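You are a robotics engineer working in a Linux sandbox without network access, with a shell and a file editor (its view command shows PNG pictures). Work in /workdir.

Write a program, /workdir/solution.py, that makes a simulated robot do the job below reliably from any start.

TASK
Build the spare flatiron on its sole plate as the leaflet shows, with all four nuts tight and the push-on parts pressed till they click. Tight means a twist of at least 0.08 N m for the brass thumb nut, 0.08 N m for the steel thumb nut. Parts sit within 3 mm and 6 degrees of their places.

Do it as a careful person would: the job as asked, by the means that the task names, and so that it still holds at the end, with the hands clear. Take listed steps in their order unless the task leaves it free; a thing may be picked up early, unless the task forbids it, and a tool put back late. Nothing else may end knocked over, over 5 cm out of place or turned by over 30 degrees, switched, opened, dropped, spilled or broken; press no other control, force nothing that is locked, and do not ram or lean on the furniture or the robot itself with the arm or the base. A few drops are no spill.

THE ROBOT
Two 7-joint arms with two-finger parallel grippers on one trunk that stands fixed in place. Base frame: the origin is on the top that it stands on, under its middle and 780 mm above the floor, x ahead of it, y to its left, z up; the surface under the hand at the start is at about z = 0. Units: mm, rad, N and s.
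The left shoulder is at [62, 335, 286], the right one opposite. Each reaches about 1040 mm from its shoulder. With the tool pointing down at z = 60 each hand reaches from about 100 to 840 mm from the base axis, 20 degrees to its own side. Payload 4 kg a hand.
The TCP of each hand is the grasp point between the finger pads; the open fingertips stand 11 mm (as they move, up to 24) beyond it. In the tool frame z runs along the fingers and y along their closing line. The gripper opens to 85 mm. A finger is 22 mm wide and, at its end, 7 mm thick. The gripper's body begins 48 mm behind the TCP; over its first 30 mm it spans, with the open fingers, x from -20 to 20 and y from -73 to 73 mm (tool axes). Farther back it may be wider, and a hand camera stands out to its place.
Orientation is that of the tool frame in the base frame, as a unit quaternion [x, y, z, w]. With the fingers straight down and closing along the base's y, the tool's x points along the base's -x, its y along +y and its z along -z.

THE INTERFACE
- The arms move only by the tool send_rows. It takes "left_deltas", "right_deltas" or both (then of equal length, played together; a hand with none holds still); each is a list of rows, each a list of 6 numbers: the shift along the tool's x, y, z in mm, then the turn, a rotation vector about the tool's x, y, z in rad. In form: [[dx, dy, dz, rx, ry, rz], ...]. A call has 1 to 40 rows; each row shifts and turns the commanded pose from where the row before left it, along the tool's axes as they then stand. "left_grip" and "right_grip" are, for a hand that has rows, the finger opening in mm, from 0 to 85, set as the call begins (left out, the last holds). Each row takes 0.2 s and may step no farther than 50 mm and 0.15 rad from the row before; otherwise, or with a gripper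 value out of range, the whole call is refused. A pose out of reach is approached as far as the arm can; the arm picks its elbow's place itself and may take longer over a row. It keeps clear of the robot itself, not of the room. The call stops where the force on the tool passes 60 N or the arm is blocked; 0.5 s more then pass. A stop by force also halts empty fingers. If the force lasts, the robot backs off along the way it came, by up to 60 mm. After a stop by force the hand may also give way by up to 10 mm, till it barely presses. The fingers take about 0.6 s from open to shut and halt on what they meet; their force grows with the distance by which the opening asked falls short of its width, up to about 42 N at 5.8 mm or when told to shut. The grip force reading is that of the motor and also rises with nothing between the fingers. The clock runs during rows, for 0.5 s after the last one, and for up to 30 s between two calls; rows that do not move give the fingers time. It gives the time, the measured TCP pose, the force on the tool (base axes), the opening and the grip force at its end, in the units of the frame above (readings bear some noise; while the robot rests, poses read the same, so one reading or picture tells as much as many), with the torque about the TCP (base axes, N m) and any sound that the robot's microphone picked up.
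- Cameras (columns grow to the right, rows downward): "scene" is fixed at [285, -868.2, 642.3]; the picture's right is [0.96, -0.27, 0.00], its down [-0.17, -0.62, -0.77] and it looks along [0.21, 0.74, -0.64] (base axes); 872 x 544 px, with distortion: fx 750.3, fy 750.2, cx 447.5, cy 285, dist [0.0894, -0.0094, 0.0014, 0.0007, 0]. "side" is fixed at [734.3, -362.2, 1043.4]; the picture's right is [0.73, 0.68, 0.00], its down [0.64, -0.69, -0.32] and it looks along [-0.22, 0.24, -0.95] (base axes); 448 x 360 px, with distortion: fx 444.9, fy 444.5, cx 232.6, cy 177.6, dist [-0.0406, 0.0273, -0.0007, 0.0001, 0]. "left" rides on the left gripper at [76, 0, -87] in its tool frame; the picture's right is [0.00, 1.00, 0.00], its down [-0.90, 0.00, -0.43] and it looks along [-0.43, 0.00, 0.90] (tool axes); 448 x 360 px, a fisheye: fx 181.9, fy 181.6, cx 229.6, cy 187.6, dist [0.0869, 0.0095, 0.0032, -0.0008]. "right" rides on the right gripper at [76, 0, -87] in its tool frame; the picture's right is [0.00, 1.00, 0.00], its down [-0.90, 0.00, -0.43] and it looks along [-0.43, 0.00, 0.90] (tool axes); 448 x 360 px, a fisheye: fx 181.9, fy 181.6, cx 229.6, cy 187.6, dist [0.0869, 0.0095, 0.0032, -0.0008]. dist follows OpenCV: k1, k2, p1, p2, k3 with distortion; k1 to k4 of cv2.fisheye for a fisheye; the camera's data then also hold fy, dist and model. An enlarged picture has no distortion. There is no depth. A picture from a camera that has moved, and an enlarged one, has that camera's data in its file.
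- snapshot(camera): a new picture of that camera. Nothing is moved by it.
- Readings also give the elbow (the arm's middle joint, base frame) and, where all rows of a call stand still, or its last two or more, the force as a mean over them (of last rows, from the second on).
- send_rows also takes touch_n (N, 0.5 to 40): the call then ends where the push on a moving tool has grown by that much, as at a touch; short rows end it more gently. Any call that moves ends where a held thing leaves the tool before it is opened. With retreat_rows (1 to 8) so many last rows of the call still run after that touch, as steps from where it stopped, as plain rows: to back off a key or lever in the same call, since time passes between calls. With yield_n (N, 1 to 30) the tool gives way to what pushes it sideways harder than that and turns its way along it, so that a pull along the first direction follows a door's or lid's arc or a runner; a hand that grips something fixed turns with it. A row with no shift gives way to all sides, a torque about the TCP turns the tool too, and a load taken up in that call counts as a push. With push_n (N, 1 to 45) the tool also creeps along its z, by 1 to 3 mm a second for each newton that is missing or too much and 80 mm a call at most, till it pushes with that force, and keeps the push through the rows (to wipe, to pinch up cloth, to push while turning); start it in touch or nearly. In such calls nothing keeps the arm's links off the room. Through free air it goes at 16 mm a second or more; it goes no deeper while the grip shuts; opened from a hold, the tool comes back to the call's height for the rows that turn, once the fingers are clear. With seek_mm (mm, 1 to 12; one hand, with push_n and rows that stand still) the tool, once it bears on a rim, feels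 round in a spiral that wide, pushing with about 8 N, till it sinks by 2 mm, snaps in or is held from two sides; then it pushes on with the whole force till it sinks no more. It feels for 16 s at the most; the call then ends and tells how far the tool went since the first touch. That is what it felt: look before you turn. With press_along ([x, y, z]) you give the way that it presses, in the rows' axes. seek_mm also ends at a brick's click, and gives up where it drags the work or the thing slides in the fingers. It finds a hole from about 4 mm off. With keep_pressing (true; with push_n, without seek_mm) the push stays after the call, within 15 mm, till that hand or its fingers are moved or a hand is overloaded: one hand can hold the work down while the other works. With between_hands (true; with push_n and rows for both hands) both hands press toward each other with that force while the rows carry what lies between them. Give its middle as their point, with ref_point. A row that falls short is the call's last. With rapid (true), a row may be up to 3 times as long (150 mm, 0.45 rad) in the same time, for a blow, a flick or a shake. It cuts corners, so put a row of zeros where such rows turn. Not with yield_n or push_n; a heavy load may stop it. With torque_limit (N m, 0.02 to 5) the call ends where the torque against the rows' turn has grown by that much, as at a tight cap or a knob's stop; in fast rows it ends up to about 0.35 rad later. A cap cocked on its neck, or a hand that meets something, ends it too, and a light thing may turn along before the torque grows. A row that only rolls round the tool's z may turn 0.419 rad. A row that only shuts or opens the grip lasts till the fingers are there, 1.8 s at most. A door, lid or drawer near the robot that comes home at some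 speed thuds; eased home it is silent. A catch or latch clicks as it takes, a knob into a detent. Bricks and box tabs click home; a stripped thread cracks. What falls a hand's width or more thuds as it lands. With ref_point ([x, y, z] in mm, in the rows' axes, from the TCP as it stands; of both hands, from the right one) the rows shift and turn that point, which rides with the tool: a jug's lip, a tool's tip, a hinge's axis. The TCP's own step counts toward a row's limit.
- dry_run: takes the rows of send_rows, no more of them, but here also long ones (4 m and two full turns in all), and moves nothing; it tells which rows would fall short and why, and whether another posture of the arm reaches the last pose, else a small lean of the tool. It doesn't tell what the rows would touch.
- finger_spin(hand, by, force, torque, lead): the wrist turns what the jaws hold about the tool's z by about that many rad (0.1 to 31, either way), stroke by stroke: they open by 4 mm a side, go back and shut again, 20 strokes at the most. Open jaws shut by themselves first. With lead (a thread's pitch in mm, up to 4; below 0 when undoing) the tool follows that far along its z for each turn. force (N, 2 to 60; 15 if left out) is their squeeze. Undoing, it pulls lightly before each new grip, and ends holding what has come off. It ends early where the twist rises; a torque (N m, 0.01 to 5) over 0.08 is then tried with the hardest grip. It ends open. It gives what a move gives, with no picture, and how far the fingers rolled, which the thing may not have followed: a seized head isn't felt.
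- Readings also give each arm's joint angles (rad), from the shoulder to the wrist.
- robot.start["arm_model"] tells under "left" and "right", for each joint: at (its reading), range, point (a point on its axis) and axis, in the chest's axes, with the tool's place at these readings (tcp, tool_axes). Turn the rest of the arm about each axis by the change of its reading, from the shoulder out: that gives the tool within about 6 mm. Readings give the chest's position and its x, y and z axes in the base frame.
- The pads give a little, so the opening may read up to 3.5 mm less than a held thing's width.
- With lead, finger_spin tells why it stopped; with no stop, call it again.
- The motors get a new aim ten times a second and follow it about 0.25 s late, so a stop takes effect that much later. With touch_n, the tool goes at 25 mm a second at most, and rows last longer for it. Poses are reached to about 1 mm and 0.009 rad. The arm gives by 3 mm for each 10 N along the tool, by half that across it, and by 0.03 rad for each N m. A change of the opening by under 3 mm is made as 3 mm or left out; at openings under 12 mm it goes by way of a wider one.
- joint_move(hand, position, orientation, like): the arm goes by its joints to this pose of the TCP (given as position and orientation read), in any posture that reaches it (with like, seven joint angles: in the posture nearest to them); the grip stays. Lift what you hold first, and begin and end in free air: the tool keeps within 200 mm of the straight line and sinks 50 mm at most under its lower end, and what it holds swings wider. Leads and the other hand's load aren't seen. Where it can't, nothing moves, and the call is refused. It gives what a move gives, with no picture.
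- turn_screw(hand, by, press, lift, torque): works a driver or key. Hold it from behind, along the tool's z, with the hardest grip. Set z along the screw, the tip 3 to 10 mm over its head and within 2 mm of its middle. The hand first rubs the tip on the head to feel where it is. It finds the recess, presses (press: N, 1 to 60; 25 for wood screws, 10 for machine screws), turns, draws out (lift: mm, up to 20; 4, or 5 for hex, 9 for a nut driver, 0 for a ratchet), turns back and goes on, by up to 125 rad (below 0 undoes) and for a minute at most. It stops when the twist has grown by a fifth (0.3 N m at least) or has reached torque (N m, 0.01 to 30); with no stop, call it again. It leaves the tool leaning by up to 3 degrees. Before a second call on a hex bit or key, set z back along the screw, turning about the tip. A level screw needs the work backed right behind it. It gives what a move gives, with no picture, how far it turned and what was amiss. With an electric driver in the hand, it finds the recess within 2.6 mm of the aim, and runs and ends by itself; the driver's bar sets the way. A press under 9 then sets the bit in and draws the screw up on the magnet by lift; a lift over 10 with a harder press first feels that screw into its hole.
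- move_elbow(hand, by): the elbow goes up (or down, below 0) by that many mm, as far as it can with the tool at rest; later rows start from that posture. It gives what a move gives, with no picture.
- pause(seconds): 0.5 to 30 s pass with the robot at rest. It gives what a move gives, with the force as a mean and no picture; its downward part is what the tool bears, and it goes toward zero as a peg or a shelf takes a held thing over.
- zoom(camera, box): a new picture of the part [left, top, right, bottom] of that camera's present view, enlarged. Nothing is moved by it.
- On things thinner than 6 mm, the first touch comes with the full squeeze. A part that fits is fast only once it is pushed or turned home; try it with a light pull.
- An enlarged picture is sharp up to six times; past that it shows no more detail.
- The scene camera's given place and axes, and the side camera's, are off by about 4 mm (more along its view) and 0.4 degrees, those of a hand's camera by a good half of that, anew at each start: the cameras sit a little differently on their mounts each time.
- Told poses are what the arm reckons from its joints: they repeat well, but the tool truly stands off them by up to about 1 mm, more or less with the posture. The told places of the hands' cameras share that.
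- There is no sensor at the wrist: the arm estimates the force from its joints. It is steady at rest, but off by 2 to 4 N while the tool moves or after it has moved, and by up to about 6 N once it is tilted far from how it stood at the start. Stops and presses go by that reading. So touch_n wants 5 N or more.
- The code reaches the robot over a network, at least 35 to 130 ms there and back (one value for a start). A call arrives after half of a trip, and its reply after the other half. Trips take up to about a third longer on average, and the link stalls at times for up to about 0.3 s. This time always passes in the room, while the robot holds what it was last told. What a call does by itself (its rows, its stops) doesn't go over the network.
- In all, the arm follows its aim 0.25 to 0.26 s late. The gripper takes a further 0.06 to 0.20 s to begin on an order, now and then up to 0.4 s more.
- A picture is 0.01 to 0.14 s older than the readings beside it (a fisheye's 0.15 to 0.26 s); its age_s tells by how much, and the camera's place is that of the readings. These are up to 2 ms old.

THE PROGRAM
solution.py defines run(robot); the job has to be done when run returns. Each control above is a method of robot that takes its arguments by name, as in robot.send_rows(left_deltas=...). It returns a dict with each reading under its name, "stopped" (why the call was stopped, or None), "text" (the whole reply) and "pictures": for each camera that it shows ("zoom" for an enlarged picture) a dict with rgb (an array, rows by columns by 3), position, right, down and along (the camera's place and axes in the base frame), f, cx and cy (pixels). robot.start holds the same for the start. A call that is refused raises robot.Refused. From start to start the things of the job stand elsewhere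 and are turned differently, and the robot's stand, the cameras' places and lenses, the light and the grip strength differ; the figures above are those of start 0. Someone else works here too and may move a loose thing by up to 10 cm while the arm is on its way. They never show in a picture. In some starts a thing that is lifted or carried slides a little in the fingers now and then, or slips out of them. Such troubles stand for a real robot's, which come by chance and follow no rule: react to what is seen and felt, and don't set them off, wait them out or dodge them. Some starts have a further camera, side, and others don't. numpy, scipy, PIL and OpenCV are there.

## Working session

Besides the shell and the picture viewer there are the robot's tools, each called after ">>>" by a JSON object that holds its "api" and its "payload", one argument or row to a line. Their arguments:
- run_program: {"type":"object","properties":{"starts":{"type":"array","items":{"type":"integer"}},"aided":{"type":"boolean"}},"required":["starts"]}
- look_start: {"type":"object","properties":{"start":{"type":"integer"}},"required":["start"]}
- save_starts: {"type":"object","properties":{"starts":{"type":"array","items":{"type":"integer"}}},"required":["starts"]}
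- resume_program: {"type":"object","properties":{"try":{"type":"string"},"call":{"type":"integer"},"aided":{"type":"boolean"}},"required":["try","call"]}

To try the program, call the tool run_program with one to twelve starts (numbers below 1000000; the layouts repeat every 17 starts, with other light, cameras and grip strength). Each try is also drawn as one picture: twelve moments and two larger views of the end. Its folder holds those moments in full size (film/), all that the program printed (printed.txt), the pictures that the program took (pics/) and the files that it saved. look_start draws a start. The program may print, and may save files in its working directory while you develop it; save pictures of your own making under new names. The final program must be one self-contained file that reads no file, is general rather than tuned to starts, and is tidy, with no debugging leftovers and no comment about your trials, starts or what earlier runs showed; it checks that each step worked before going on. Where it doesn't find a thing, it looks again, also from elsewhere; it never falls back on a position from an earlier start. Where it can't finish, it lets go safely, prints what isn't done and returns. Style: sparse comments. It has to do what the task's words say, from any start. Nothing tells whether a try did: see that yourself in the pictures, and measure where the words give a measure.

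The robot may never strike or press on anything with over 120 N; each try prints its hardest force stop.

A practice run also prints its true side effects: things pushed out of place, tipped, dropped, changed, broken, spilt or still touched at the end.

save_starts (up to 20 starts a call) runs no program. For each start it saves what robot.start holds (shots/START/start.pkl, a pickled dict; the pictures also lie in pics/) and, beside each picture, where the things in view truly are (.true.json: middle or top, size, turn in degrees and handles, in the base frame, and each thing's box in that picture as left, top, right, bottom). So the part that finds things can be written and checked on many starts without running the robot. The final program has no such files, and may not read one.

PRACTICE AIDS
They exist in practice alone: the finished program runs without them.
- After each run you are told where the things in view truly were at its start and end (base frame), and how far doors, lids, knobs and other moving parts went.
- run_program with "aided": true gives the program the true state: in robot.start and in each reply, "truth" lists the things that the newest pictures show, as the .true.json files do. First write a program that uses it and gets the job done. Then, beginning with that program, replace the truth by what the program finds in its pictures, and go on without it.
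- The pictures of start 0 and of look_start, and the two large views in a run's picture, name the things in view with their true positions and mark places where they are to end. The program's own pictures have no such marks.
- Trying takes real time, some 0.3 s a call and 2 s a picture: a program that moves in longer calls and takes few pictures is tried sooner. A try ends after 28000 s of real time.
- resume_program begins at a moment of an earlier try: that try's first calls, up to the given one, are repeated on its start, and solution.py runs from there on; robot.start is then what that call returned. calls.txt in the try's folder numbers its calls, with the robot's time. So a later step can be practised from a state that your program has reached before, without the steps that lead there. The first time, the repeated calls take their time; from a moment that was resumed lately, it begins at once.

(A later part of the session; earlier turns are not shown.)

```bash
cd /workdir && cat src/a_geom.py src/b_parts.py
```

```text
"""Builds the flatiron on its sole plate, in the leaflet's order. Units: mm, rad, N."""
from collections import Counter
from functools import lru_cache

import cv2
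import numpy as np
from scipy.spatial import ConvexHull
from scipy.spatial.transform import Rotation

X, Y, Z = np.eye(3)
rad = np.radians


def unit(v):
    v = np.asarray(v, float)
    return v / np.maximum(np.linalg.norm(v, axis=-1, keepdims=True), 1e-12)


def turn(axis, angle=1.0):
    return cv2.Rodrigues(np.asarray(axis, float) * angle)[0]


def rotvec(R):
    return Rotation.from_matrix(R).as_rotvec()


def angle(a, b):
    return np.arccos(np.clip(np.dot(unit(a), unit(b)), -1, 1))


def pose(R=None, p=(0, 0, 0)):
    T = np.eye(4)
    T[:3, 3] = p
    if R is not None:
        T[:3, :3] = R
    return T


def shift(x, y, z):
    return pose(None, (x, y, z))


def inv(T):
    return pose(T[:3, :3].T, -T[:3, :3].T @ T[:3, 3])


def carry(T, points):
    return np.asarray(points, float) @ T[:3, :3].T + T[:3, 3]


def moved(T, d=(0, 0, 0), w=(0, 0, 0)):
    """T shifted by d and turned by w about its own origin, both in base axes."""
    return pose(turn(w) @ T[:3, :3], T[:3, 3] + d)


def swing(a, b):
    """The smallest rotation that takes direction a to direction b."""
    axis = np.cross(unit(a), unit(b))
    if np.linalg.norm(axis) < 1e-9:
        axis = np.cross(a, X if abs(unit(a)[0]) < 0.9 else Y)
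    return turn(unit(axis), angle(a, b))


def downward(yaw):
    c, s = np.cos(yaw), np.sin(yaw)
    return np.array([[c, s, 0], [s, -c, 0], [0, 0, -1.0]])


def heading(v):
    return np.arctan2(v[1], v[0])


def wrap(a):
    return (a + np.pi) % (2 * np.pi) - np.pi


def apart(A, B):
    """Distance and angle between two poses."""
    return np.linalg.norm(A[:3, 3] - B[:3, 3]), np.linalg.norm(rotvec(A[:3, :3].T @ B[:3, :3]))


def carry_all(poses, points):
    return np.einsum('nij,mj->nmi', poses[:, :3, :3], points) + poses[:, None, :3, 3]


def thinned(items, most):
    return items[np.linspace(0, len(items) - 1, min(most, len(items))).round().astype(int)]


def well_spread(points, count):
    """Indices of so many of the points, far from one another."""
    chosen, gaps = [0], np.inf
    while len(chosen) < count:
        gaps = np.minimum(gaps, np.linalg.norm(points - points[chosen[-1]], axis=1))
        chosen.append(gaps.argmax())
    return chosen


def circle(r, n=32):
    a = np.arange(n) * 2 * np.pi / n
    return r * np.c_[np.cos(a), np.sin(a)]


def oblong(hx, hy, r, n=3):
    points = []
    for k, (sx, sy) in enumerate(((1, 1), (-1, 1), (-1, -1), (1, -1))):
        a = (k + np.linspace(0, 1, n + 1)) * np.pi / 2
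        points.append(np.c_[sx * (hx - r) + r * np.cos(a), sy * (hy - r) + r * np.sin(a)])
    return np.vstack(points)


def mirrored(half):
    half = np.array(half, float)
    return np.vstack([half[::-1], half * [1, -1]])


def ring(outline, z):
    return np.c_[outline, np.full(len(outline), float(z))]


class Shape:
    """A body made of convex lofts: its edges, hulls and skin points (a mirror's have no colour)."""

    def __init__(self, step=1.0):
        self.step = step
        self.edges = np.zeros((0, 14))
        self.skin = np.zeros((0, 6))
        self.colours = np.zeros(0, 'U8')
        self.corners = np.zeros((0, 3))
        self.hulls, self.ends = [], []

    def _edge(self, a, b, n1, n2, crease):
        rows = []
        for a, b, n1, n2, crease in zip(a, b, n1, n2, crease):
            length = np.linalg.norm(b - a)
            k = max(1, int(round(length / self.step)))
            rest = np.r_[unit(b - a), n1, n2, crease, length / k]
            rows.append(np.c_[a + np.outer((np.arange(k) + 0.5) / k, b - a), np.tile(rest, (k, 1))])
        self.edges = np.vstack([self.edges] + rows)

    def _paint(self, points, normals, colour):
        self.skin = np.vstack([self.skin, np.c_[points, np.broadcast_to(normals, points.shape)]])
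        self.colours = np.r_[self.colours, [colour] * len(points)]

    def loft(self, rings, colour='', at=np.eye(4), lines=(), sharp=50):
        r = carry(at, np.array(rings))
        after = np.roll(r, -1, 1)
        sides = unit(np.cross(after[1:] - r[:-1], r[1:] - after[:-1]))
        up = np.broadcast_to(at[:3, 2], r[:1].shape)
        faces = np.concatenate([-up, sides, up])
        limit = np.cos(rad(sharp))
        for k in range(len(r)):
            crease = (np.sum(faces[k] * faces[k + 1], 1) < limit) | (k in lines)
            self._edge(r[k], after[k], faces[k], faces[k + 1], crease)
        for k, n in enumerate(sides):
            before = np.roll(n, 1, 0)
            self._edge(r[k], r[k + 1], before, n, np.sum(before * n, 1) < limit)
            height = np.linalg.norm(r[k + 1] - r[k], axis=1).mean()
            for j in range(len(n)):
                width = np.linalg.norm(after[k, j] - r[k, j])
                for s in self._spread(width):
                    t = self._spread(height)[:, None]
                    low, high = (r[i, j] + s * (after[i, j] - r[i, j]) for i in (k, k + 1))
                    self._paint(low + t * (high - low), n[j], colour)
        for k, normal in ((0, -at[:3, 2]), (-1, at[:3, 2])):
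            middle = r[k].mean(0)
            rim = np.vstack([a + np.outer(self._spread(np.linalg.norm(b - a)), b - a)
                             for a, b in zip(r[k], after[k])])
            for s in (0.55, 0.8):
                self._paint(middle + s * (rim - middle), normal, colour)
        points = r.reshape(-1, 3)
        self.corners = np.vstack([self.corners, points])
        self.ends.append(len(self.corners))
        self.hulls.append(np.unique(ConvexHull(points).equations.round(4), axis=0))
        return self

    def _spread(self, length):
        k = max(1, int(round(length / (2.5 * self.step))))
        return (np.arange(k) + 0.5) / k

    def lathe(self, profile, colour='', at=np.eye(4), lines=(), n=32):
        return self.loft([ring(circle(r, n), z) for r, z in profile], colour, at, lines)

    def prism(self, outline, z0, z1, colour='', at=np.eye(4)):
        return self.loft([ring(outline, z0), ring(outline, z1)], colour, at)

    def mark(self, outline, z, x=0.0, y=0.0, side=1):
        """A line on a level face, such as the rim of a hole."""
        a = ring(np.asarray(outline) + [x, y], z)
        n = np.tile(Z * side, (len(a), 1))
        self._edge(a, np.roll(a, -1, 0), n, n, np.ones(len(a)))
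        return self

    def blocks(self, points, eye, margin=-0.25):
        """Which points this body hides from the eye (all in its own frame)."""
        hidden = np.zeros(len(points), bool)
        for hull in self.hulls:
            near = points @ hull[:, :3].T + hull[:, 3] - margin
            far = hull[:, :3] @ eye + hull[:, 3] - margin
            with np.errstate(divide='ignore', invalid='ignore'):
                t = near / (near - far)
            enter = np.where(near > 0, np.where(far < 0, t, 2), 0).max(1)
            leave = np.where((near <= 0) & (far > 0), t, 1).min(1)
            hidden |= enter < leave
        return hidden

    def distance(self, points):
        return np.min([(points @ hull[:, :3].T + hull[:, 3]).max(1) for hull in self.hulls], 0)

    @property
    def bounds(self):
        return self.corners.min(0), self.corners.max(0)

    def contour(self, eye):
        """Indices of the edges that show from the eye."""
        e = self.edges
        ray = eye - e[:, :3]
        front1, front2 = np.sum(ray * e[:, 6:9], 1) > 0, np.sum(ray * e[:, 9:12], 1) > 0
        k = np.flatnonzero((front1 != front2) | (front1 & (e[:, 12] > 0)))
        return k[~self.blocks(e[k, :3], eye)]


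# The iron's frame: origin on top of the sole at its thick post, x toward the tip.
SOLE_LINE = mirrored([(-95.3, 39.6), (-91.6, 43.3), (-30, 43.5), (-15, 43.0), (0, 41.7), (15, 39.25), (30, 35.6),
                      (45, 31.0), (60, 25.35), (75, 18.35), (90, 9.9), (103.4, 1.5)])
PLATE_LINE = mirrored([(-66, 24), (-62, 28), (-30, 28), (-15, 27.7), (0, 26.45), (15, 24.1), (30, 20.75),
                       (45, 16.4), (67, 8.1)])
DECK_LINE = mirrored([(-91.7, 24.8), (-87.6, 28.9), (-30, 28.95), (-15, 28.75), (0, 27.8), (15, 26.05), (30, 23.5),
                      (45, 20.2), (60, 16.1), (75.8, 10.85)])
SKIRT_LINE = mirrored([(-95, 39), (-91, 43), (-30, 43), (-15, 42.6), (0, 41.3), (15, 38.8), (35, 33.8), (55, 27),
                       (78, 16.5), (102, 1.5)])
PLATE_HOLES = [(56, 0, 3.2), (-56, 0, 3.2), (18, 0, 3.2), (0, 0, 4.2), (-30, 19, 3.7), (-30, -19, 3.7)]
STUDS = [(56, 0, 2.3, 59.6), (-56, 0, 2.3, 59.6), (-30, 19, 2.45, 21.5), (-30, -19, 2.45, 21.5), (0, 0, 2.95, 25),
         (18, 0, 2.0, 26), (-78.5, 13, 1.9, 10), (-78.5, -13, 1.9, 10)]
BOARD_HALF, SOLE_PLACE = np.array([370, 160]), shift(0, 35, 7)
SOLE_THICKNESS, BOARD_THICKNESS, THREAD = 7, 9, 1.0


def with_pin(shape, x, y, r, z0, z1, colour):
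    return shape.lathe([(r, z0), (r, z1 - 0.55 * r), (0.62 * r, z1)], colour, shift(x, y, 0), n=16)


def with_holes(shape, z, holes):
    for x, y, r in holes:
        shape.mark(circle(r, 24), z, x, y)
    return shape


def drum(r, h, colour, top=0.0, bottom=0.0, bevel=0.35):
    shape = Shape(0.7).lathe([(r - bevel, 0), (r, bevel), (r, h - bevel), (r - bevel, h)], colour, lines=(1, 2))
    if top:
        shape.mark(circle(top, 24), h)
    if bottom:
        shape.mark(circle(bottom, 24), 0, side=-1)
    return shape


def make_nut(r, h, colour):
    shape = Shape(0.7).lathe([(r - 0.6, 0), (r + 0.1, 0.7), (r + 0.1, h - 0.7), (r - 0.6, h)], colour, lines=(0, 3))
    return shape.mark(circle(2.82, 24), h).mark(circle(3.85, 24), 0, side=-1)


def make_sole():
    shape = Shape(1.2).prism(SOLE_LINE, -SOLE_THICKNESS, 0, 'metal')
    for x, y, r, h in STUDS:
        with_pin(shape, x, y, r, 0, h, 'metal')
    return shape


def make_fittings():
    """The jig, the rests and the pegs, in the board's frame."""
    blocks = [(6, 29.4, 5, -102.3, 35, 0)]
    blocks += [(27, 6.1, 5, -57.15, 35 + side * 50.4, 0) for side in (1, -1)]
    blocks += [(18, 6.3, 5, 69.45, 35 + side * 28.56, -side * rad(24)) for side in (1, -1)]
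    blocks += [(5, 15, 7, x + d, y, 0) for x, y in ((-257.5, 110), (-257.5, 25), (253, 0)) for d in (39.5, -39.5)]
    shape = Shape(2)
    for hx, hy, height, x, y, yaw in blocks:
        shape.prism(oblong(hx, hy, 0.5, 1), 0, height, 'brown', pose(turn(Z, yaw), (x, y, 0)))
    for x, r, height in ((-319, 1.7, 6), (115.5, 2.5, 9)):
        shape.lathe([(r, 0), (r, height)], 'wood', shift(x, -110, 0), n=8)
    return shape


def make_cover():
    top = DECK_LINE * [0.996, 0.985]
    shape = Shape(1.2).loft([ring(SKIRT_LINE, 0), ring(SKIRT_LINE, 3), ring(top, 34)])
    return with_holes(shape.prism(top, 34, 40, 'metal'), 40, [(56, 0, 3.8), (-56, 0, 3.8), (0, 0, 7.8)])


def make_thermostat():
    shape = Shape(0.7).prism(oblong(19, 9, 2) + [8, 0], 0, 8, 'blue').lathe([(6, 8), (6, 11)], 'brass')
    for side in (1, -1):
        shape.prism(oblong(8.2, 1.75, 0.05, 1) + [17.8, side * 5.77], 8, 8.5, 'brass')
    return with_holes(with_pin(shape, 0, 0, 2.2, 11, 18, 'brass'), 8, [(18, 0, 2.65)])


def make_block():
    shape = with_pin(Shape(0.7).prism(oblong(7.9, 21, 1.8), 0, 12.4, 'brown'), 0, 0, 1.9, 12.4, 19, 'brass')
    return with_holes(shape, 12.4, [(0, 13, 2.63), (0, -13, 2.63)])


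def make_bulb():
    dome = [(5.95 * np.cos(a), 11.2 + 5.6 * np.sin(a)) for a in np.linspace(0, 1.4, 5)]
    return Shape(0.7).lathe([(5.6, 0), (6, 0.4), (6, 7)]).lathe([(5.95, 7)] + dome, 'white')


def make_handle():
    a = np.linspace(0, np.pi / 2, 4)
    section = [*zip(1 - np.sin(a), 50.3 - 6.3 * np.cos(a)), *zip(1 - np.cos(a), 57.6 + 6.3 * np.sin(a))]
    shape = Shape(1.2).loft([ring(oblong(73.7 - 6.3 * i, 12.1 - 6.3 * i, 6.5 - 6.3 * i), z) for i, z in section], 'red')
    for x in (56, -56):
        shape.lathe([(13.2, 0), (13.2, 13), (10.9, 29), (9.9, 34)], 'red', shift(x, 0, 0))
        shape.lathe([(9.9, 24), (10.9, 29), (11.7, 46), (9.7, 50)], 'red', shift(x, 0, 0))
        shape.mark(circle(9, 24), 0, x, side=-1)
    shape.lathe([(9, 61), (9, 64.8)], 'black', shift(-58, 0, 0)).lathe([(10.45, 61), (10.45, 65)], 'red', shift(54, 0, 0))
    shape.lathe([(6.1, 63.5), (6.1, 68)], 'brass', shift(54, 0, 0))
    return with_pin(with_pin(shape, -58, 0, 2.85, 63, 75.8, 'black'), 54, 0, 1.95, 66, 74, 'brass')


class Hold:
    """A way to pinch a part: the closing line (None: any across its axis) and the patch that the pads meet."""

    def __init__(self, line, width, low, high):
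        self.line, self.width = line, width
        spans = [np.linspace(a, b, max(1, int(round(b - a)) + 1)) for a, b in zip(low, high)]
        self.patch = np.stack(np.meshgrid(*spans), -1).reshape(-1, 3)
        self.middle = self.patch.mean(0)


def round_holds(r, z0, z1, length=0):
    holds = [Hold(None, 2 * r, (0, 0, z0), (0, 0, z1))]
    if length:
        holds.append(Hold(Z, length, (-0.6 * r, -0.6 * r, length / 2), (0.6 * r, 0.6 * r, length / 2)))
    return holds


class Kind:
    """fit: 'loose', 'push' or 'screw'. turns: how many ways round it goes on (0: any).

    socket: the radius of the rim that tells the underside, where both ends have the same outline.
    """

    def __init__(self, name, shape, holds, fit='loose', turns=0, socket=0.0):
        self.name, self.shape, self.holds = name, shape, holds
        self.fit, self.turns, self.socket = fit, turns, socket
        low, high = shape.bounds
        self.middle, self.size = (low + high) / 2, high - low
        self.radius = np.linalg.norm(shape.corners - self.middle, axis=1).max()
        self.large = self.radius > 40
        points = np.vstack([shape.corners, shape.skin[:, :3]])
        self.balls = np.c_[points, np.zeros(len(points))][well_spread(points, 120 if self.large else 40)]


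SOLE = Kind('sole plate', make_sole(), [], turns=1)
BOARD = Kind('board', Shape(4).prism(oblong(*BOARD_HALF, 0.1, 1), -BOARD_THICKNESS, 0, 'wood'), [], turns=2)
JIG = Kind('fittings', make_fittings(), [], turns=1)
ELEMENT = Kind('heating element', with_holes(Shape(1.2).prism(PLATE_LINE, 0, 4, 'beige'), 4, PLATE_HOLES),
               [Hold(Y, 56, (-33, 0, 0), (-13, 0, 4))], turns=1)
PLATE = Kind('pressure plate', with_holes(Shape(1.2).prism(PLATE_LINE, 0, 7, 'black'), 7, PLATE_HOLES),
             [Hold(Y, 56, (-33, 0, 0), (-13, 0, 7))], turns=1)
BRASS = Kind('brass nut', make_nut(8, 10, 'brass'), round_holds(8, 0.5, 9.5, 10), 'screw', socket=3.85)
STEEL = Kind('steel nut', make_nut(8.5, 12, 'metal'), round_holds(8.5, 0.5, 11.5, 12), 'screw', socket=3.85)
SPACER = Kind('spacer', drum(7.1, 8, 'white', 3.55, 3.55), round_holds(7, 0.5, 7.5, 8))
THERMOSTAT = Kind('thermostat', make_thermostat(),
                  [Hold(Y, 18, (-3, 0, 0), (17, 0, 8)), Hold(X, 38, (8, -7, 0), (8, 7, 8))], turns=1)
SPINDLE = Kind('spindle', with_pin(drum(6, 23, 'yellow'), 0, 0, 2.8, 23, 30, 'metal'),
               round_holds(6, 0.5, 22.5), 'push')
BLOCK = Kind('terminal block', make_block(),
             [Hold(Y, 42, (-6, 0, 0), (6, 0, 12)), Hold(X, 16, (0, -10, 0), (0, 10, 12))], turns=2)
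FUSE = Kind('fuse', drum(6, 13.6, 'green', bottom=2.6).lathe([(4.4, 12), (4.4, 14)]),
            round_holds(6, 0.5, 13.5, 14), 'push', socket=2.6)
COVER = Kind('cover', make_cover(), [Hold(Y, 58, (-33, 0, 34), (-13, 0, 40))], turns=1)
DECK = Kind('deck', with_holes(Shape(1.2).prism(DECK_LINE, 0, 9, 'red'), 9, [(56, 0, 3.45), (-56, 0, 3.45), (0, 0, 7.1)]),
            [Hold(Y, 58, (-33, 0, 0), (-13, 0, 9))], turns=1)
KNOB = Kind('knob', drum(17.9, 12, 'black'), round_holds(18, 0.5, 11.5, 12), 'push', socket=3.6)
HANDLE = Kind('handle', make_handle(),
              [Hold(Y, 24, (-10, 0, 49), (10, 0, 59)), Hold(Z, 20, (-10, -7, 54), (10, 7, 54)),
               Hold(X, 26.4, (56, 0, 0), (56, 0, 14)), Hold(X, 26.4, (-56, 0, 0), (-56, 0, 14))], 'push', turns=1)
BULB = Kind('bulb', make_bulb(), round_holds(6, 0.5, 11), 'push')
SLEEVE = Kind('cord sleeve', drum(8, 14, 'grey', bottom=4.6).lathe([(7.55, 14), (5.8, 37.7)], 'grey'),
              round_holds(8, 0.5, 14), 'push')
CAP = Kind('lamp cap', drum(9.45, 24.2, 'orange', bottom=7.6), round_holds(9.5, 0.5, 23.5, 24), 'push', socket=7.6)


class Step:
    """A part, the earlier step whose part takes it (None: the sole), and its seat and pin tops in that one's frame."""

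    def __init__(self, kind, host, seat, pins):
        self.kind, self.host, self.seat, self.pins = kind, host, shift(*seat), np.array(pins, float)
        self.rise = self.pins[:, 2].max() - seat[2]


LONG_STUDS = [(56, 0, 59.6), (-56, 0, 59.6)]
LEAFLET = {
    'element': Step(ELEMENT, None, (0, 0, 0), LONG_STUDS),
    'plate': Step(PLATE, None, (0, 0, 4), LONG_STUDS),
    'left brass nut': Step(BRASS, None, (-30, 19, 11), [(-30, 19, 21.5)]),
    'right brass nut': Step(BRASS, None, (-30, -19, 11), [(-30, -19, 21.5)]),
    'spacer': Step(SPACER, None, (0, 0, 11), [(0, 0, 25)]),
    'thermostat': Step(THERMOSTAT, None, (0, 0, 19), [(0, 0, 25), (18, 0, 26)]),
    'spindle': Step(SPINDLE, 'thermostat', (0, 0, 11), [(0, 0, 18)]),
    'block': Step(BLOCK, None, (-78.5, 0, 0), [(-78.5, 13, 10), (-78.5, -13, 10)]),
    'fuse': Step(FUSE, 'block', (0, 0, 12.4), [(0, 0, 19)]),
    'cover': Step(COVER, None, (0, 0, 0), LONG_STUDS),
    'deck': Step(DECK, None, (0, 0, 40), LONG_STUDS),
    'front steel nut': Step(STEEL, None, (56, 0, 49), [(56, 0, 59.6)]),
    'rear steel nut': Step(STEEL, None, (-56, 0, 49), [(-56, 0, 59.6)]),
    'knob': Step(KNOB, 'spindle', (0, 0, 23), [(0, 0, 30)]),
    'handle': Step(HANDLE, 'deck', (0, 0, 9), [(56, 0, 21), (-56, 0, 21)]),
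    'bulb': Step(BULB, 'handle', (54, 0, 68), [(54, 0, 74)]),
    'sleeve': Step(SLEEVE, 'handle', (-58, 0, 64.8), [(-58, 0, 75.8)]),
    'cap': Step(CAP, 'bulb', (0, 0, -3), [(0, 0, 16.8)]),
}


class Body:
    """A thing in the room; score is how well pictures bore it out, sure whether they were taken from close by."""

    def __init__(self, kind, T, score=1.0):
        self.kind, self.shape, self.pose = kind, kind.shape, T
        self.score, self.sure = score, False

    @property
    def middle(self):
        return carry(self.pose, self.kind.middle)

    @property
    def tilt(self):
        return angle(self.pose[:3, 2], Z)
```

```bash
cd /workdir && cat src/c_view.py src/d_arm.py
```

```text
class View:
    """A picture with its camera's pose and the bodies that may hide things in it."""

    def __init__(self, picture, camera, screens=()):
        self.rgb = picture['rgb']
        self.f, self.cx, self.cy = picture['f'], picture['cx'], picture['cy']
        self.fy, self.dist = picture.get('fy', self.f), picture.get('dist')
        self.fisheye = picture.get('model') == 'fisheye'
        self.camera, self.screens = camera, list(screens)
        self.cache = {}

    @property
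    def eye(self):
        return self.camera[:3, 3]

    def project(self, points):
        q = (np.asarray(points, float) - self.eye) @ self.camera[:3, :3]
        if self.fisheye:
            r = np.maximum(np.hypot(q[..., 0], q[..., 1]), 1e-9)
            a = np.arctan2(r, q[..., 2])
            k = a * np.polyval(np.r_[self.dist[::-1], 1], a * a) / r
        else:
            k = 1 / np.maximum(q[..., 2], 1e-3)
            if self.dist is not None:
                r2 = np.minimum((q[..., 0] ** 2 + q[..., 1] ** 2) * k * k, 2)
                k = k * (1 + self.dist[0] * r2 + self.dist[1] * r2 * r2)
        return np.stack([self.cx + self.f * k * q[..., 0], self.cy + self.fy * k * q[..., 1]], -1)

    def inside(self, uv, border=3):
        h, w = self.rgb.shape[:2]
        return ((uv[..., 0] > border) & (uv[..., 0] < w - 1 - border)
                & (uv[..., 1] > border) & (uv[..., 1] < h - 1 - border))

    def shows(self, points, screens=()):
        seen = self.inside(self.project(points))
        for shape, T, margin in self.screens + list(screens):
            back = inv(T)
            local, eye = carry(back, points[seen]), carry(back, self.eye)
            low, high = shape.bounds
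            rays = local - eye
            t = np.clip(rays @ ((low + high) / 2 - eye) / np.sum(rays * rays, 1), 0, 1)
            near = np.linalg.norm(eye + t[:, None] * rays - (low + high) / 2, axis=1) < np.linalg.norm(high - low) / 2 + 2
            if near.any():
                seen[np.flatnonzero(seen)[near]] = ~shape.blocks(local[near], eye, margin)
        return seen

    def grain(self, point):
        """Millimetres per pixel at the point."""
        ray = point - self.eye
        slant = 1 if self.fisheye else max(unit(ray) @ self.camera[:3, 2], 0.3) ** 1.5
        return np.linalg.norm(ray) * slant / self.f

    @staticmethod
    def pick(image, uv):
        flat = np.clip(uv.reshape(-1, 2), -9, 9000).astype(np.float32)
        n = len(flat)
        flat = np.resize(flat, (n // 512 + 1, 512, 2))
        out = cv2.remap(image, flat, None, cv2.INTER_LINEAR, borderMode=cv2.BORDER_REPLICATE)
        return out.reshape(-1, image.shape[2])[:n].reshape(uv.shape[:-1] + (-1,))

    def tensor(self, blur):
        """Colour gradients as (xx - yy, 2 xy, xx + yy), per blur length."""
        blur = float(2 ** (np.round(2 * np.log2(np.clip(blur, 1, 8))) / 2))
        if blur not in self.cache:
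            tone = cv2.GaussianBlur(self.rgb.astype(np.float32), (0, 0), blur)
            tone = cv2.transform(np.log(tone + 40), OPPONENT)
            gx, gy = (cv2.Sobel(tone, -1, a, b, scale=(blur + 0.5) / 8) for a, b in ((1, 0), (0, 1)))
            xx, yy, xy = (cv2.transform(g, np.ones((1, 3))) for g in (gx * gx, gy * gy, gx * gy))
            self.cache[blur] = cv2.merge([xx - yy, 2 * xy, xx + yy])
        return self.cache[blur]

    def across(self, points, tangents):
        """Directions across edges: in space, and as doubled angles in the picture."""
        normals = unit(np.cross(tangents, points - self.eye))
        t = unit(self.project(points + 0.1 * tangents) - self.project(points))
        return normals, np.c_[t[:, 1] ** 2 - t[:, 0] ** 2, -2 * t[:, 0] * t[:, 1]]

    def feel(self, points, tangents, reach):
        """For each edge point: its normal, the way to the best edge along it, and its strength."""
        normals, double = self.across(points, tangents)
        grain = self.grain(points.mean(0))
        blur = max(1.0, reach / grain / 9)
        step = blur * grain * 0.7
        k = int(np.ceil(reach / step)) + 1
        s = np.arange(-k, k + 1) * step
        t = self.pick(self.tensor(blur), self.project(points[:, None] + s[:, None] * normals[:, None]))
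        aligned = np.sum(t[..., :2] * double[:, None], -1)
        g = np.sqrt(np.maximum(aligned + t[..., 2], 0))
        strength = (np.maximum(aligned, 0) / (t[..., 2] + FAINT ** 2))[:, 1:-1]
        strength = strength * ((g[:, 1:-1] >= g[:, :-2]) & (g[:, 1:-1] > g[:, 2:]))
        merit = strength * np.exp(-(s[1:-1] / reach) ** 2) * (g[:, 1:-1] + 1e-6) ** 0.25
        i, j = np.arange(len(points)), merit.argmax(1)
        a, b, c = g[i, j], g[i, j + 1], g[i, j + 2]
        fine = np.clip((a - c) / np.minimum(a - 2 * b + c, -1e-9) / 2, -0.5, 0.5)
        return normals, s[j + 1] + fine * step, strength[i, j]


def told_camera(picture):
    return pose(np.array([picture[k] for k in ('right', 'down', 'along')]).T, picture['position'])


OPPONENT = np.array([[0.33, 0.34, 0.33], [1.0, -1.0, 0.0], [0.45, 0.45, -0.9]], np.float32)
FAINT = 0.02


def visible_edges(shape, T, view, screens=(), most=400):
    k = shape.contour(carry(inv(T), view.eye))
    k = thinned(k[view.shows(carry(T, shape.edges[k, :3]), screens)], most)
    e = shape.edges[k]
    return carry(T, e[:, :3]), e[:, 3:6] @ T[:3, :3].T, k


def edge_gaps(shape, T, views, reach, screens):
    """Visible edge points, their normals, the gaps to the pictures' edges, and weights."""
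    rows = [np.zeros((0, 9))]
    for view in views:
        points, tangents, k = visible_edges(shape, T, view, screens)
        if len(points) > 3:
            grain = view.grain(points.mean(0))
            span = max(reach, 2.5 * grain)
            normals, gaps, strength = view.feel(points, tangents, span)
            weight = strength * np.maximum(0, 1 - (gaps / span / 1.2) ** 2) ** 2
            rows.append(np.c_[points, normals, gaps, weight, shape.edges[k, 13] / (0.15 ** 2 + grain ** 2) / 4])
    rows = np.vstack(rows)
    return rows[:, :3], rows[:, 3:6], rows[:, 6], rows[:, 7], rows[:, 8]


def fit(shape, T, views, reaches, spread, axes=np.eye(3), screens=(), pivot=None, start=None):
    """The pose near T at which the shape's edges meet the pictures'; spread is T's doubt in shift and turn."""
    pivot = np.mean(shape.bounds, 0) if pivot is None else pivot
    prior, now = 1 / np.square(spread), T if start is None else start
    for reach in reaches:
        points, normals, gaps, weight, worth = edge_gaps(shape, now, views, reach, screens)
        centre = carry(now, pivot)
        J = np.c_[normals @ axes, np.cross(points - centre, normals) @ axes]
        gone = np.r_[(centre - carry(T, pivot)) @ axes, rotvec(now[:3, :3] @ T[:3, :3].T) @ axes]
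        d = np.zeros(6)
        for _ in range(4):
            w = weight * worth / (1 + ((gaps - J @ d) / (reach / 3)) ** 2) / max(1, reach)
            d = np.linalg.solve(J.T @ (J * w[:, None]) + np.diag(prior), J.T @ (w * gaps) - prior * gone)
        R = turn(axes @ d[3:]) @ now[:3, :3]
        now = pose(R, centre + axes @ d[:3] - R @ pivot)
    return now


def support(shape, T, views, screens=(), reach=0.5):
    """The share of the shape's visible edges that the pictures bear out."""
    _, _, _, weight, worth = edge_gaps(shape, T, views, reach, screens)
    return float(weight @ worth / worth.sum()) if len(weight) > 10 else 0.0


PITCH = np.arctan2(0.4307, 0.9025)
MOUNT = pose(np.array([Y, [-np.cos(PITCH), 0, -np.sin(PITCH)], [-np.sin(PITCH), 0, np.cos(PITCH)]]).T, (75.7, 0, -86.8))
PAD_HALF, PAD_THICK, PAD_LENGTH = 11.0, 6.6, 37.5
SWIVELS = rad(np.arange(-60, 61, 15))


class Trouble(Exception):
    """Something went wrong that a fresh look and another try may mend."""


class Hopeless(Exception):
    """The job cannot go on."""


def tip(width):
    """How far the fingertips stand beyond the TCP at this opening."""
    return 11 + np.sqrt(57.27 ** 2 - (width / 2 - 5.78) ** 2) - np.sqrt(57.27 ** 2 - 36.72 ** 2)


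@lru_cache(None)
def pads(width):
    """The pads' edges, as the hand's camera sees them."""
    a, r, half = np.linspace(0, np.pi / 2, 5), 4.7, 10.92
    corner = np.c_[half - r + r * np.cos(a), r * np.sin(a) - r]
    outline = np.vstack([[[-half, -PAD_LENGTH], [half, -PAD_LENGTH]], corner, corner[::-1] * [-1, 1]])
    at, inner = pose(turn(X, np.pi / 2), (0, 0, tip(width))), width / 2 + 0.15
    shape = Shape(0.7).prism(outline, -inner - 6.55, -inner, at=at).prism(outline, inner, inner + 6.55, at=at)
    y, z = np.abs(shape.edges[:, 1]), shape.edges[:, 2] - tip(width)
    shape.edges = shape.edges[(z > -30) & ((y < inner + 6.4) | (z > -7))]
    return shape


@lru_cache(None)
def finger_screen(width):
    shape, end = Shape(50), tip(width)
    for side in (1, -1):
        shape.prism(oblong(11, 3.3, 0.1, 1) + [0, side * (width / 2 + 3.3)], end - 38, end)
        shape.prism(oblong(7.5, 4, 0.1, 1) + [0, side * (width / 2 + 10)], end - 38, end - 6)
        shape.prism(oblong(17, 16, 0.1, 1) + [0, side * (width / 2 + 16)], -80, end - 37)
    return shape.prism(oblong(20, 35, 0.1, 1), -85, -47)


@lru_cache(None)
def gripper_balls(width, shut):
    """Balls (x, y, z, r) that fill the hand at an opening, with the fingers as long as they get at `shut`."""
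    h, end = width / 2, tip(width)
    balls = [(x, h + y, tip(shut) - z, 0) for x in np.linspace(-PAD_HALF, PAD_HALF, 5) for y in (0, PAD_THICK)
             for z in (0, 5, 11, 19, 28, 37)]
    balls += [(x, h + 11, end - z, 2.7) for x in (-5, 0, 5) for z in (8.5, 16, 24, 32)]
    heel, pivot = np.array([h + 25.7, end - 51]), np.array([30.6, -83.1])
    knuckle = pivot + 0.556 * turn(Z, rad(-56))[:2, :2] @ (heel - pivot)
    toe, root = np.array([h + 7.8, end - 44.7]), np.array([12.7, -76.6])
    for side in (1, -1):
        balls += [(side * 7, *(heel + t * (knuckle - heel)), 7) for t in (0, 0.33, 0.66, 1)]
        balls += [(side * x, *(toe + t * (root - toe)), 6.5) for t, x in ((0, 8.5), (0.2, 9), (0.4, 13), (0.7, 13))]
        balls += [(side * 4, *(toe + heel) / 2, 7)]
    balls += [(0, 18, -60, 12), (0, 22, -85, 20), (62, 25, -150, 28)]
    balls += [(x, -y, z, r) for x, y, z, r in balls]
    balls += [(0, 0, -60, 12), (-44, 0, -94, 19), (-44, 0, -108, 19), (81, 0, -98, 22), (0, 0, -130, 42)]
    return np.array(balls + [(0, 0, z, 46) for z in range(-170, -320, -35)])


def zyz(R, bend):
    """Angles about z, y and z that make up R; bend picks the sign of the middle one."""
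    return (np.arctan2(bend * R[..., 1, 2], bend * R[..., 0, 2]), bend * np.arccos(np.clip(R[..., 2, 2], -1, 1)),
            np.arctan2(bend * R[..., 2, 1], -bend * R[..., 2, 0]))


class Rig:
    """The robot's calls and its latest readings."""

    def __init__(self, robot):
        self.robot, self.now, self.clicks = robot, robot.start, 0
        self.arms = [Arm(self, side) for side in ('right', 'left')]

    def call(self, name, **args):
        reply = getattr(self.robot, name)(**args)
        trace(name, args, reply)  #dev
        if 'left_position' in reply:
            self.now = reply
        self.clicks += any(word in str(reply.get('heard')) for word in ('snap', 'click'))
        return reply


class Arm:
    def __init__(self, rig, side):
        self.rig, self.side = rig, side
        start, model = rig.now, rig.now['arm_model'][side]
        joints = np.array(model['point'])
        self.chest = np.array(start['chest axes']).T
        self.shoulder = start['chest position'] + self.chest @ [*joints[0, :2], joints[1, 2]]
        links = np.diff([*joints[1::2], model['tcp']], axis=0)
        self.upper, self.fore, self.hand = np.linalg.norm(links, axis=1)
        self.senses = np.ones(7)
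        self.senses[::2] = np.sign(np.sum(np.array(model['axis'])[::2] * [Z, *links], 1))
        self.limits = np.array(model['range'])
        self.aim, self.mount, self.lens = self.pose, MOUNT, start['pictures'][side]

    def reading(self, name):
        return np.array(self.rig.now[f'{self.side}_{name}'])

    @property
    def pose(self):
        return pose(Rotation.from_quat(self.reading('orientation')).as_matrix(), self.reading('position'))

    @property
    def width(self):
        return float(self.reading('width'))

    def solve(self, poses, swivels=SWIVELS):
        """For each pose, swivel and wrist bend: joint angles, their room to the limits, and the elbow and wrist."""
        R = (self.chest.T @ poses[:, :3, :3])[:, None]
        wrist = ((poses[:, :3, 3] - self.shoulder) @ self.chest)[:, None] - self.hand * R[..., 2]
        d = np.linalg.norm(wrist, axis=-1, keepdims=True)
        line = wrist / d
        across = unit(np.cross(Z, line))
        along = np.minimum((self.upper ** 2 - self.fore ** 2 + d * d) / (2 * d), self.upper - 0.01)
        s = np.asarray(swivels)[..., None]
        elbow = along * line + np.sqrt(self.upper ** 2 - along ** 2) * (np.cos(s) * np.cross(line, across) + np.sin(s) * across)
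        u, f = unit(elbow), unit(wrist - elbow)
        n = unit(np.cross(u, f))
        upper, fore = (np.stack([np.cross(n, v), n, v], -1) for v in (u, f))
        a1, a2, a3 = zyz(upper, np.where(upper[..., 2, 0] < 0, 1, -1))
        a4 = np.arccos(np.clip(np.sum(u * f, -1), -1, 1))
        rest = np.swapaxes(fore, -1, -2) @ R @ turn(Z, np.pi)
        q = np.concatenate([np.stack([a1, a2, a3, a4, a5, a6, a7], -1) * self.senses
                            for a5, a6, a7 in (zyz(rest, 1), zyz(rest, -1))], 1)
        room = np.minimum(q - self.limits[:, 0], self.limits[:, 1] - q).min(-1)
        room = np.minimum(room, np.tile(a4, 2) - 0.2)
        room = np.where(d[..., 0] < self.upper + self.fore, room, -1)
        elbow, wrist = (np.tile(np.broadcast_to(v, u.shape), (1, 2, 1)) @ self.chest.T + self.shoulder for v in (elbow, wrist))
        return q, room, elbow, wrist

    def rows(self, poses, step):
        rows, A = [], self.aim
        for B in poses:
            w, d = rotvec(A[:3, :3].T @ B[:3, :3]), B[:3, 3] - A[:3, 3]
            n = max(1, int(np.ceil(max(np.linalg.norm(d) / step, np.linalg.norm(w) / 0.145) - 1e-6)))
            rows += [[*map(float, d @ A[:3, :3] @ turn(w * i / n) / n), *map(float, w / n)] for i in range(n)]
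            A = B
        return rows

    def can_follow(self, poses):
        """Whether the arm, as it stands, can go along these poses."""
        rows, A = [], self.aim
        for B in thinned(np.array(poses), 14):
            rows.append([*map(float, (B[:3, 3] - A[:3, 3]) @ A[:3, :3]), *map(float, rotvec(A[:3, :3].T @ B[:3, :3]))])
            A = B
        return 'short' not in self.rig.call('dry_run', **{f'{self.side}_deltas': rows})['text']

    def move(self, *poses, grip=None, step=45.0, still=0, loaded=False, **options):
        rows = self.rows(poses, step) + [[0.0] * 6] * still
        if grip is not None:
            options[f'{self.side}_grip'] = float(np.clip(grip, 0, 85))
        pieces = int(np.ceil(len(rows) / 40))
        for k in range(pieces):
            piece = rows[k * len(rows) // pieces:(k + 1) * len(rows) // pieces]
            reply = self.rig.call('send_rows', **{f'{self.side}_deltas': piece}, **options)
            if reply['stopped']:
                break
        self.aim = poses[-1] if poses else self.aim
        if reply['stopped'] or not loaded:
            self.follow(reply['stopped'] or 'push_n' in options)
        return reply

    def follow(self, lost=False):
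        """Keep the reckoning of the commanded pose in step with the readings."""
        now = self.pose
        distance, twist = apart(self.aim, now)
        share = 1 if lost or distance > 2 or twist > 0.03 else 0.3
        self.aim = moved(self.aim, share * (now - self.aim)[:3, 3], share * rotvec(now[:3, :3] @ self.aim[:3, :3].T))

    def grip(self, width):
        return self.move(grip=width, still=1)

    def press(self, forces):
        """Pushes down with each force in turn, steering the side load to nothing, till something clicks."""
        rest, zero = self.aim, self.reading('contact_force')
        load, give, clicks = np.zeros(3), 0.33, self.rig.clicks
        slant = -0.14 * unit((rest[:3, 3] - self.shoulder) * [1, 1, 0]) - Z
        for force in forces:
            depth = np.clip((force - load[2]) * give, 0, 8)
            reply = self.move(moved(self.aim, depth * slant + load * [0.12, 0.12, 0]), step=1.5, still=2, loaded=True)
            load = self.reading('contact_force') - zero
            say('  press', force, load, (self.aim - rest)[:3, 3], (self.pose - rest)[:3, 3], self.width)  #dev
            if self.rig.clicks > clicks or reply['stopped'] or self.pose[2, 3] < rest[2, 3] - 12:
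                break
            if load[2] > 8:
                give = np.clip((self.aim - self.pose)[2, 3] / -load[2], 0.15, 0.55)
        self.move(pose(rest[:3, :3], np.r_[rest[:2, 3], self.pose[2, 3]]), step=4, still=1)

    def roll(self, start, by, rate, grip):
        """From the start pose, turns the hand about its own axis once the fingers have moved; gives how far."""
        n = int(np.ceil(abs(by) / rate))
        rows = [[0.0] * 6] + self.rows([start], 5) + [[0.0] * 5 + [float(by / n)]] * n
        reply = self.rig.call('send_rows', **{f'{self.side}_deltas': rows, f'{self.side}_grip': float(grip)})
        self.aim = start @ pose(turn(Z, by))
        self.follow(reply['stopped'])
        if reply['stopped']:
            raise Trouble(reply['stopped'])
        return by + wrap(rotvec(start[:3, :3].T @ self.pose[:3, :3])[2] - by)

    def raise_elbow(self, height):
        sag = height - self.reading('elbow')[2]
        if sag > 30:
            self.rig.call('move_elbow', hand=self.side, by=float(sag))
            self.follow()

    def swing_to(self, T, like):
        try:
            self.rig.call('joint_move', hand=self.side, position=[*map(float, T[:3, 3])], like=[*map(float, like)],
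                          orientation=[*map(float, Rotation.from_matrix(T[:3, :3]).as_quat())])
        except self.rig.robot.Refused:
            return False
        self.aim = T
        self.follow()
        return apart(T, self.pose)[0] < 10

    def look(self, point, radius):
        """An enlarged picture of what lies round the point, or None if it is out of view."""
        lens = View(self.lens, self.pose @ self.mount)
        middle, half = lens.project(point), max(radius / lens.grain(point), 16)
        if not lens.inside(middle, 8) or angle(point - lens.eye, lens.camera[:3, 2]) > 1.05:
            return None
        box = np.clip(np.r_[middle - half, middle + half], 0, np.tile(lens.rgb.shape[1::-1], 2))
        picture = self.rig.call('zoom', camera=self.side, box=[int(round(b)) for b in box])['pictures']['zoom']
        tool = pose(Rotation.from_matrix((told_camera(picture) @ inv(MOUNT))[:3, :3]).as_matrix(), self.reading('position'))
        view = View(picture, tool @ self.mount, [(finger_screen(round(self.width)), tool, 0.6)])
        view.tool, view.subject = tool, point
        view.width, view.side = self.width, self.side  #dev
        return view

    def calibrate(self):
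        """Finds where the camera sits on the hand, from pictures of the fingers."""
        shots = []
        for width in (85, 55, 25):
            self.move(grip=width, still=5)
            for side in (1, -1):
                view = self.look(carry(self.pose, [0, side * (width / 2 + 3), tip(width) - 12]), 24)
                view.screens = []
                shots.append((view, pads(width)))
        gone = np.zeros(6)
        for reach in (4, 3, 2.5, 2, 1.5, 1, 0.7, 0.5, 0.4, 0.3):
            mount = moved(MOUNT, gone[:3], gone[3:])
            found = []
            for view, shape in shots:
                view.camera = mount
                found.append(edge_gaps(shape, np.eye(4), [view], reach, ()))
            points, normals, gaps, weight, worth = map(np.concatenate, zip(*found))
            J = -np.c_[normals, np.cross(points - mount[:3, 3], normals)]
            prior, d = 1 / np.r_[[5.0] * 3, [0.004 if reach < 1.2 else 1e-4] * 3] ** 2, np.zeros(6)
            for _ in range(4):
                w = weight * worth / (1 + ((gaps - J @ d) / (reach / 3)) ** 2)
                d = np.linalg.solve(J.T @ (J * w[:, None]) + np.diag(prior), J.T @ (w * gaps) - prior * gone)
            gone += d
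        self.mount = moved(MOUNT, gone[:3], gone[3:])
        say('calibration', self.side, gone[:3], np.degrees(gone[3:]), weight.mean())  #dev
        return weight.mean() > 0.3
```

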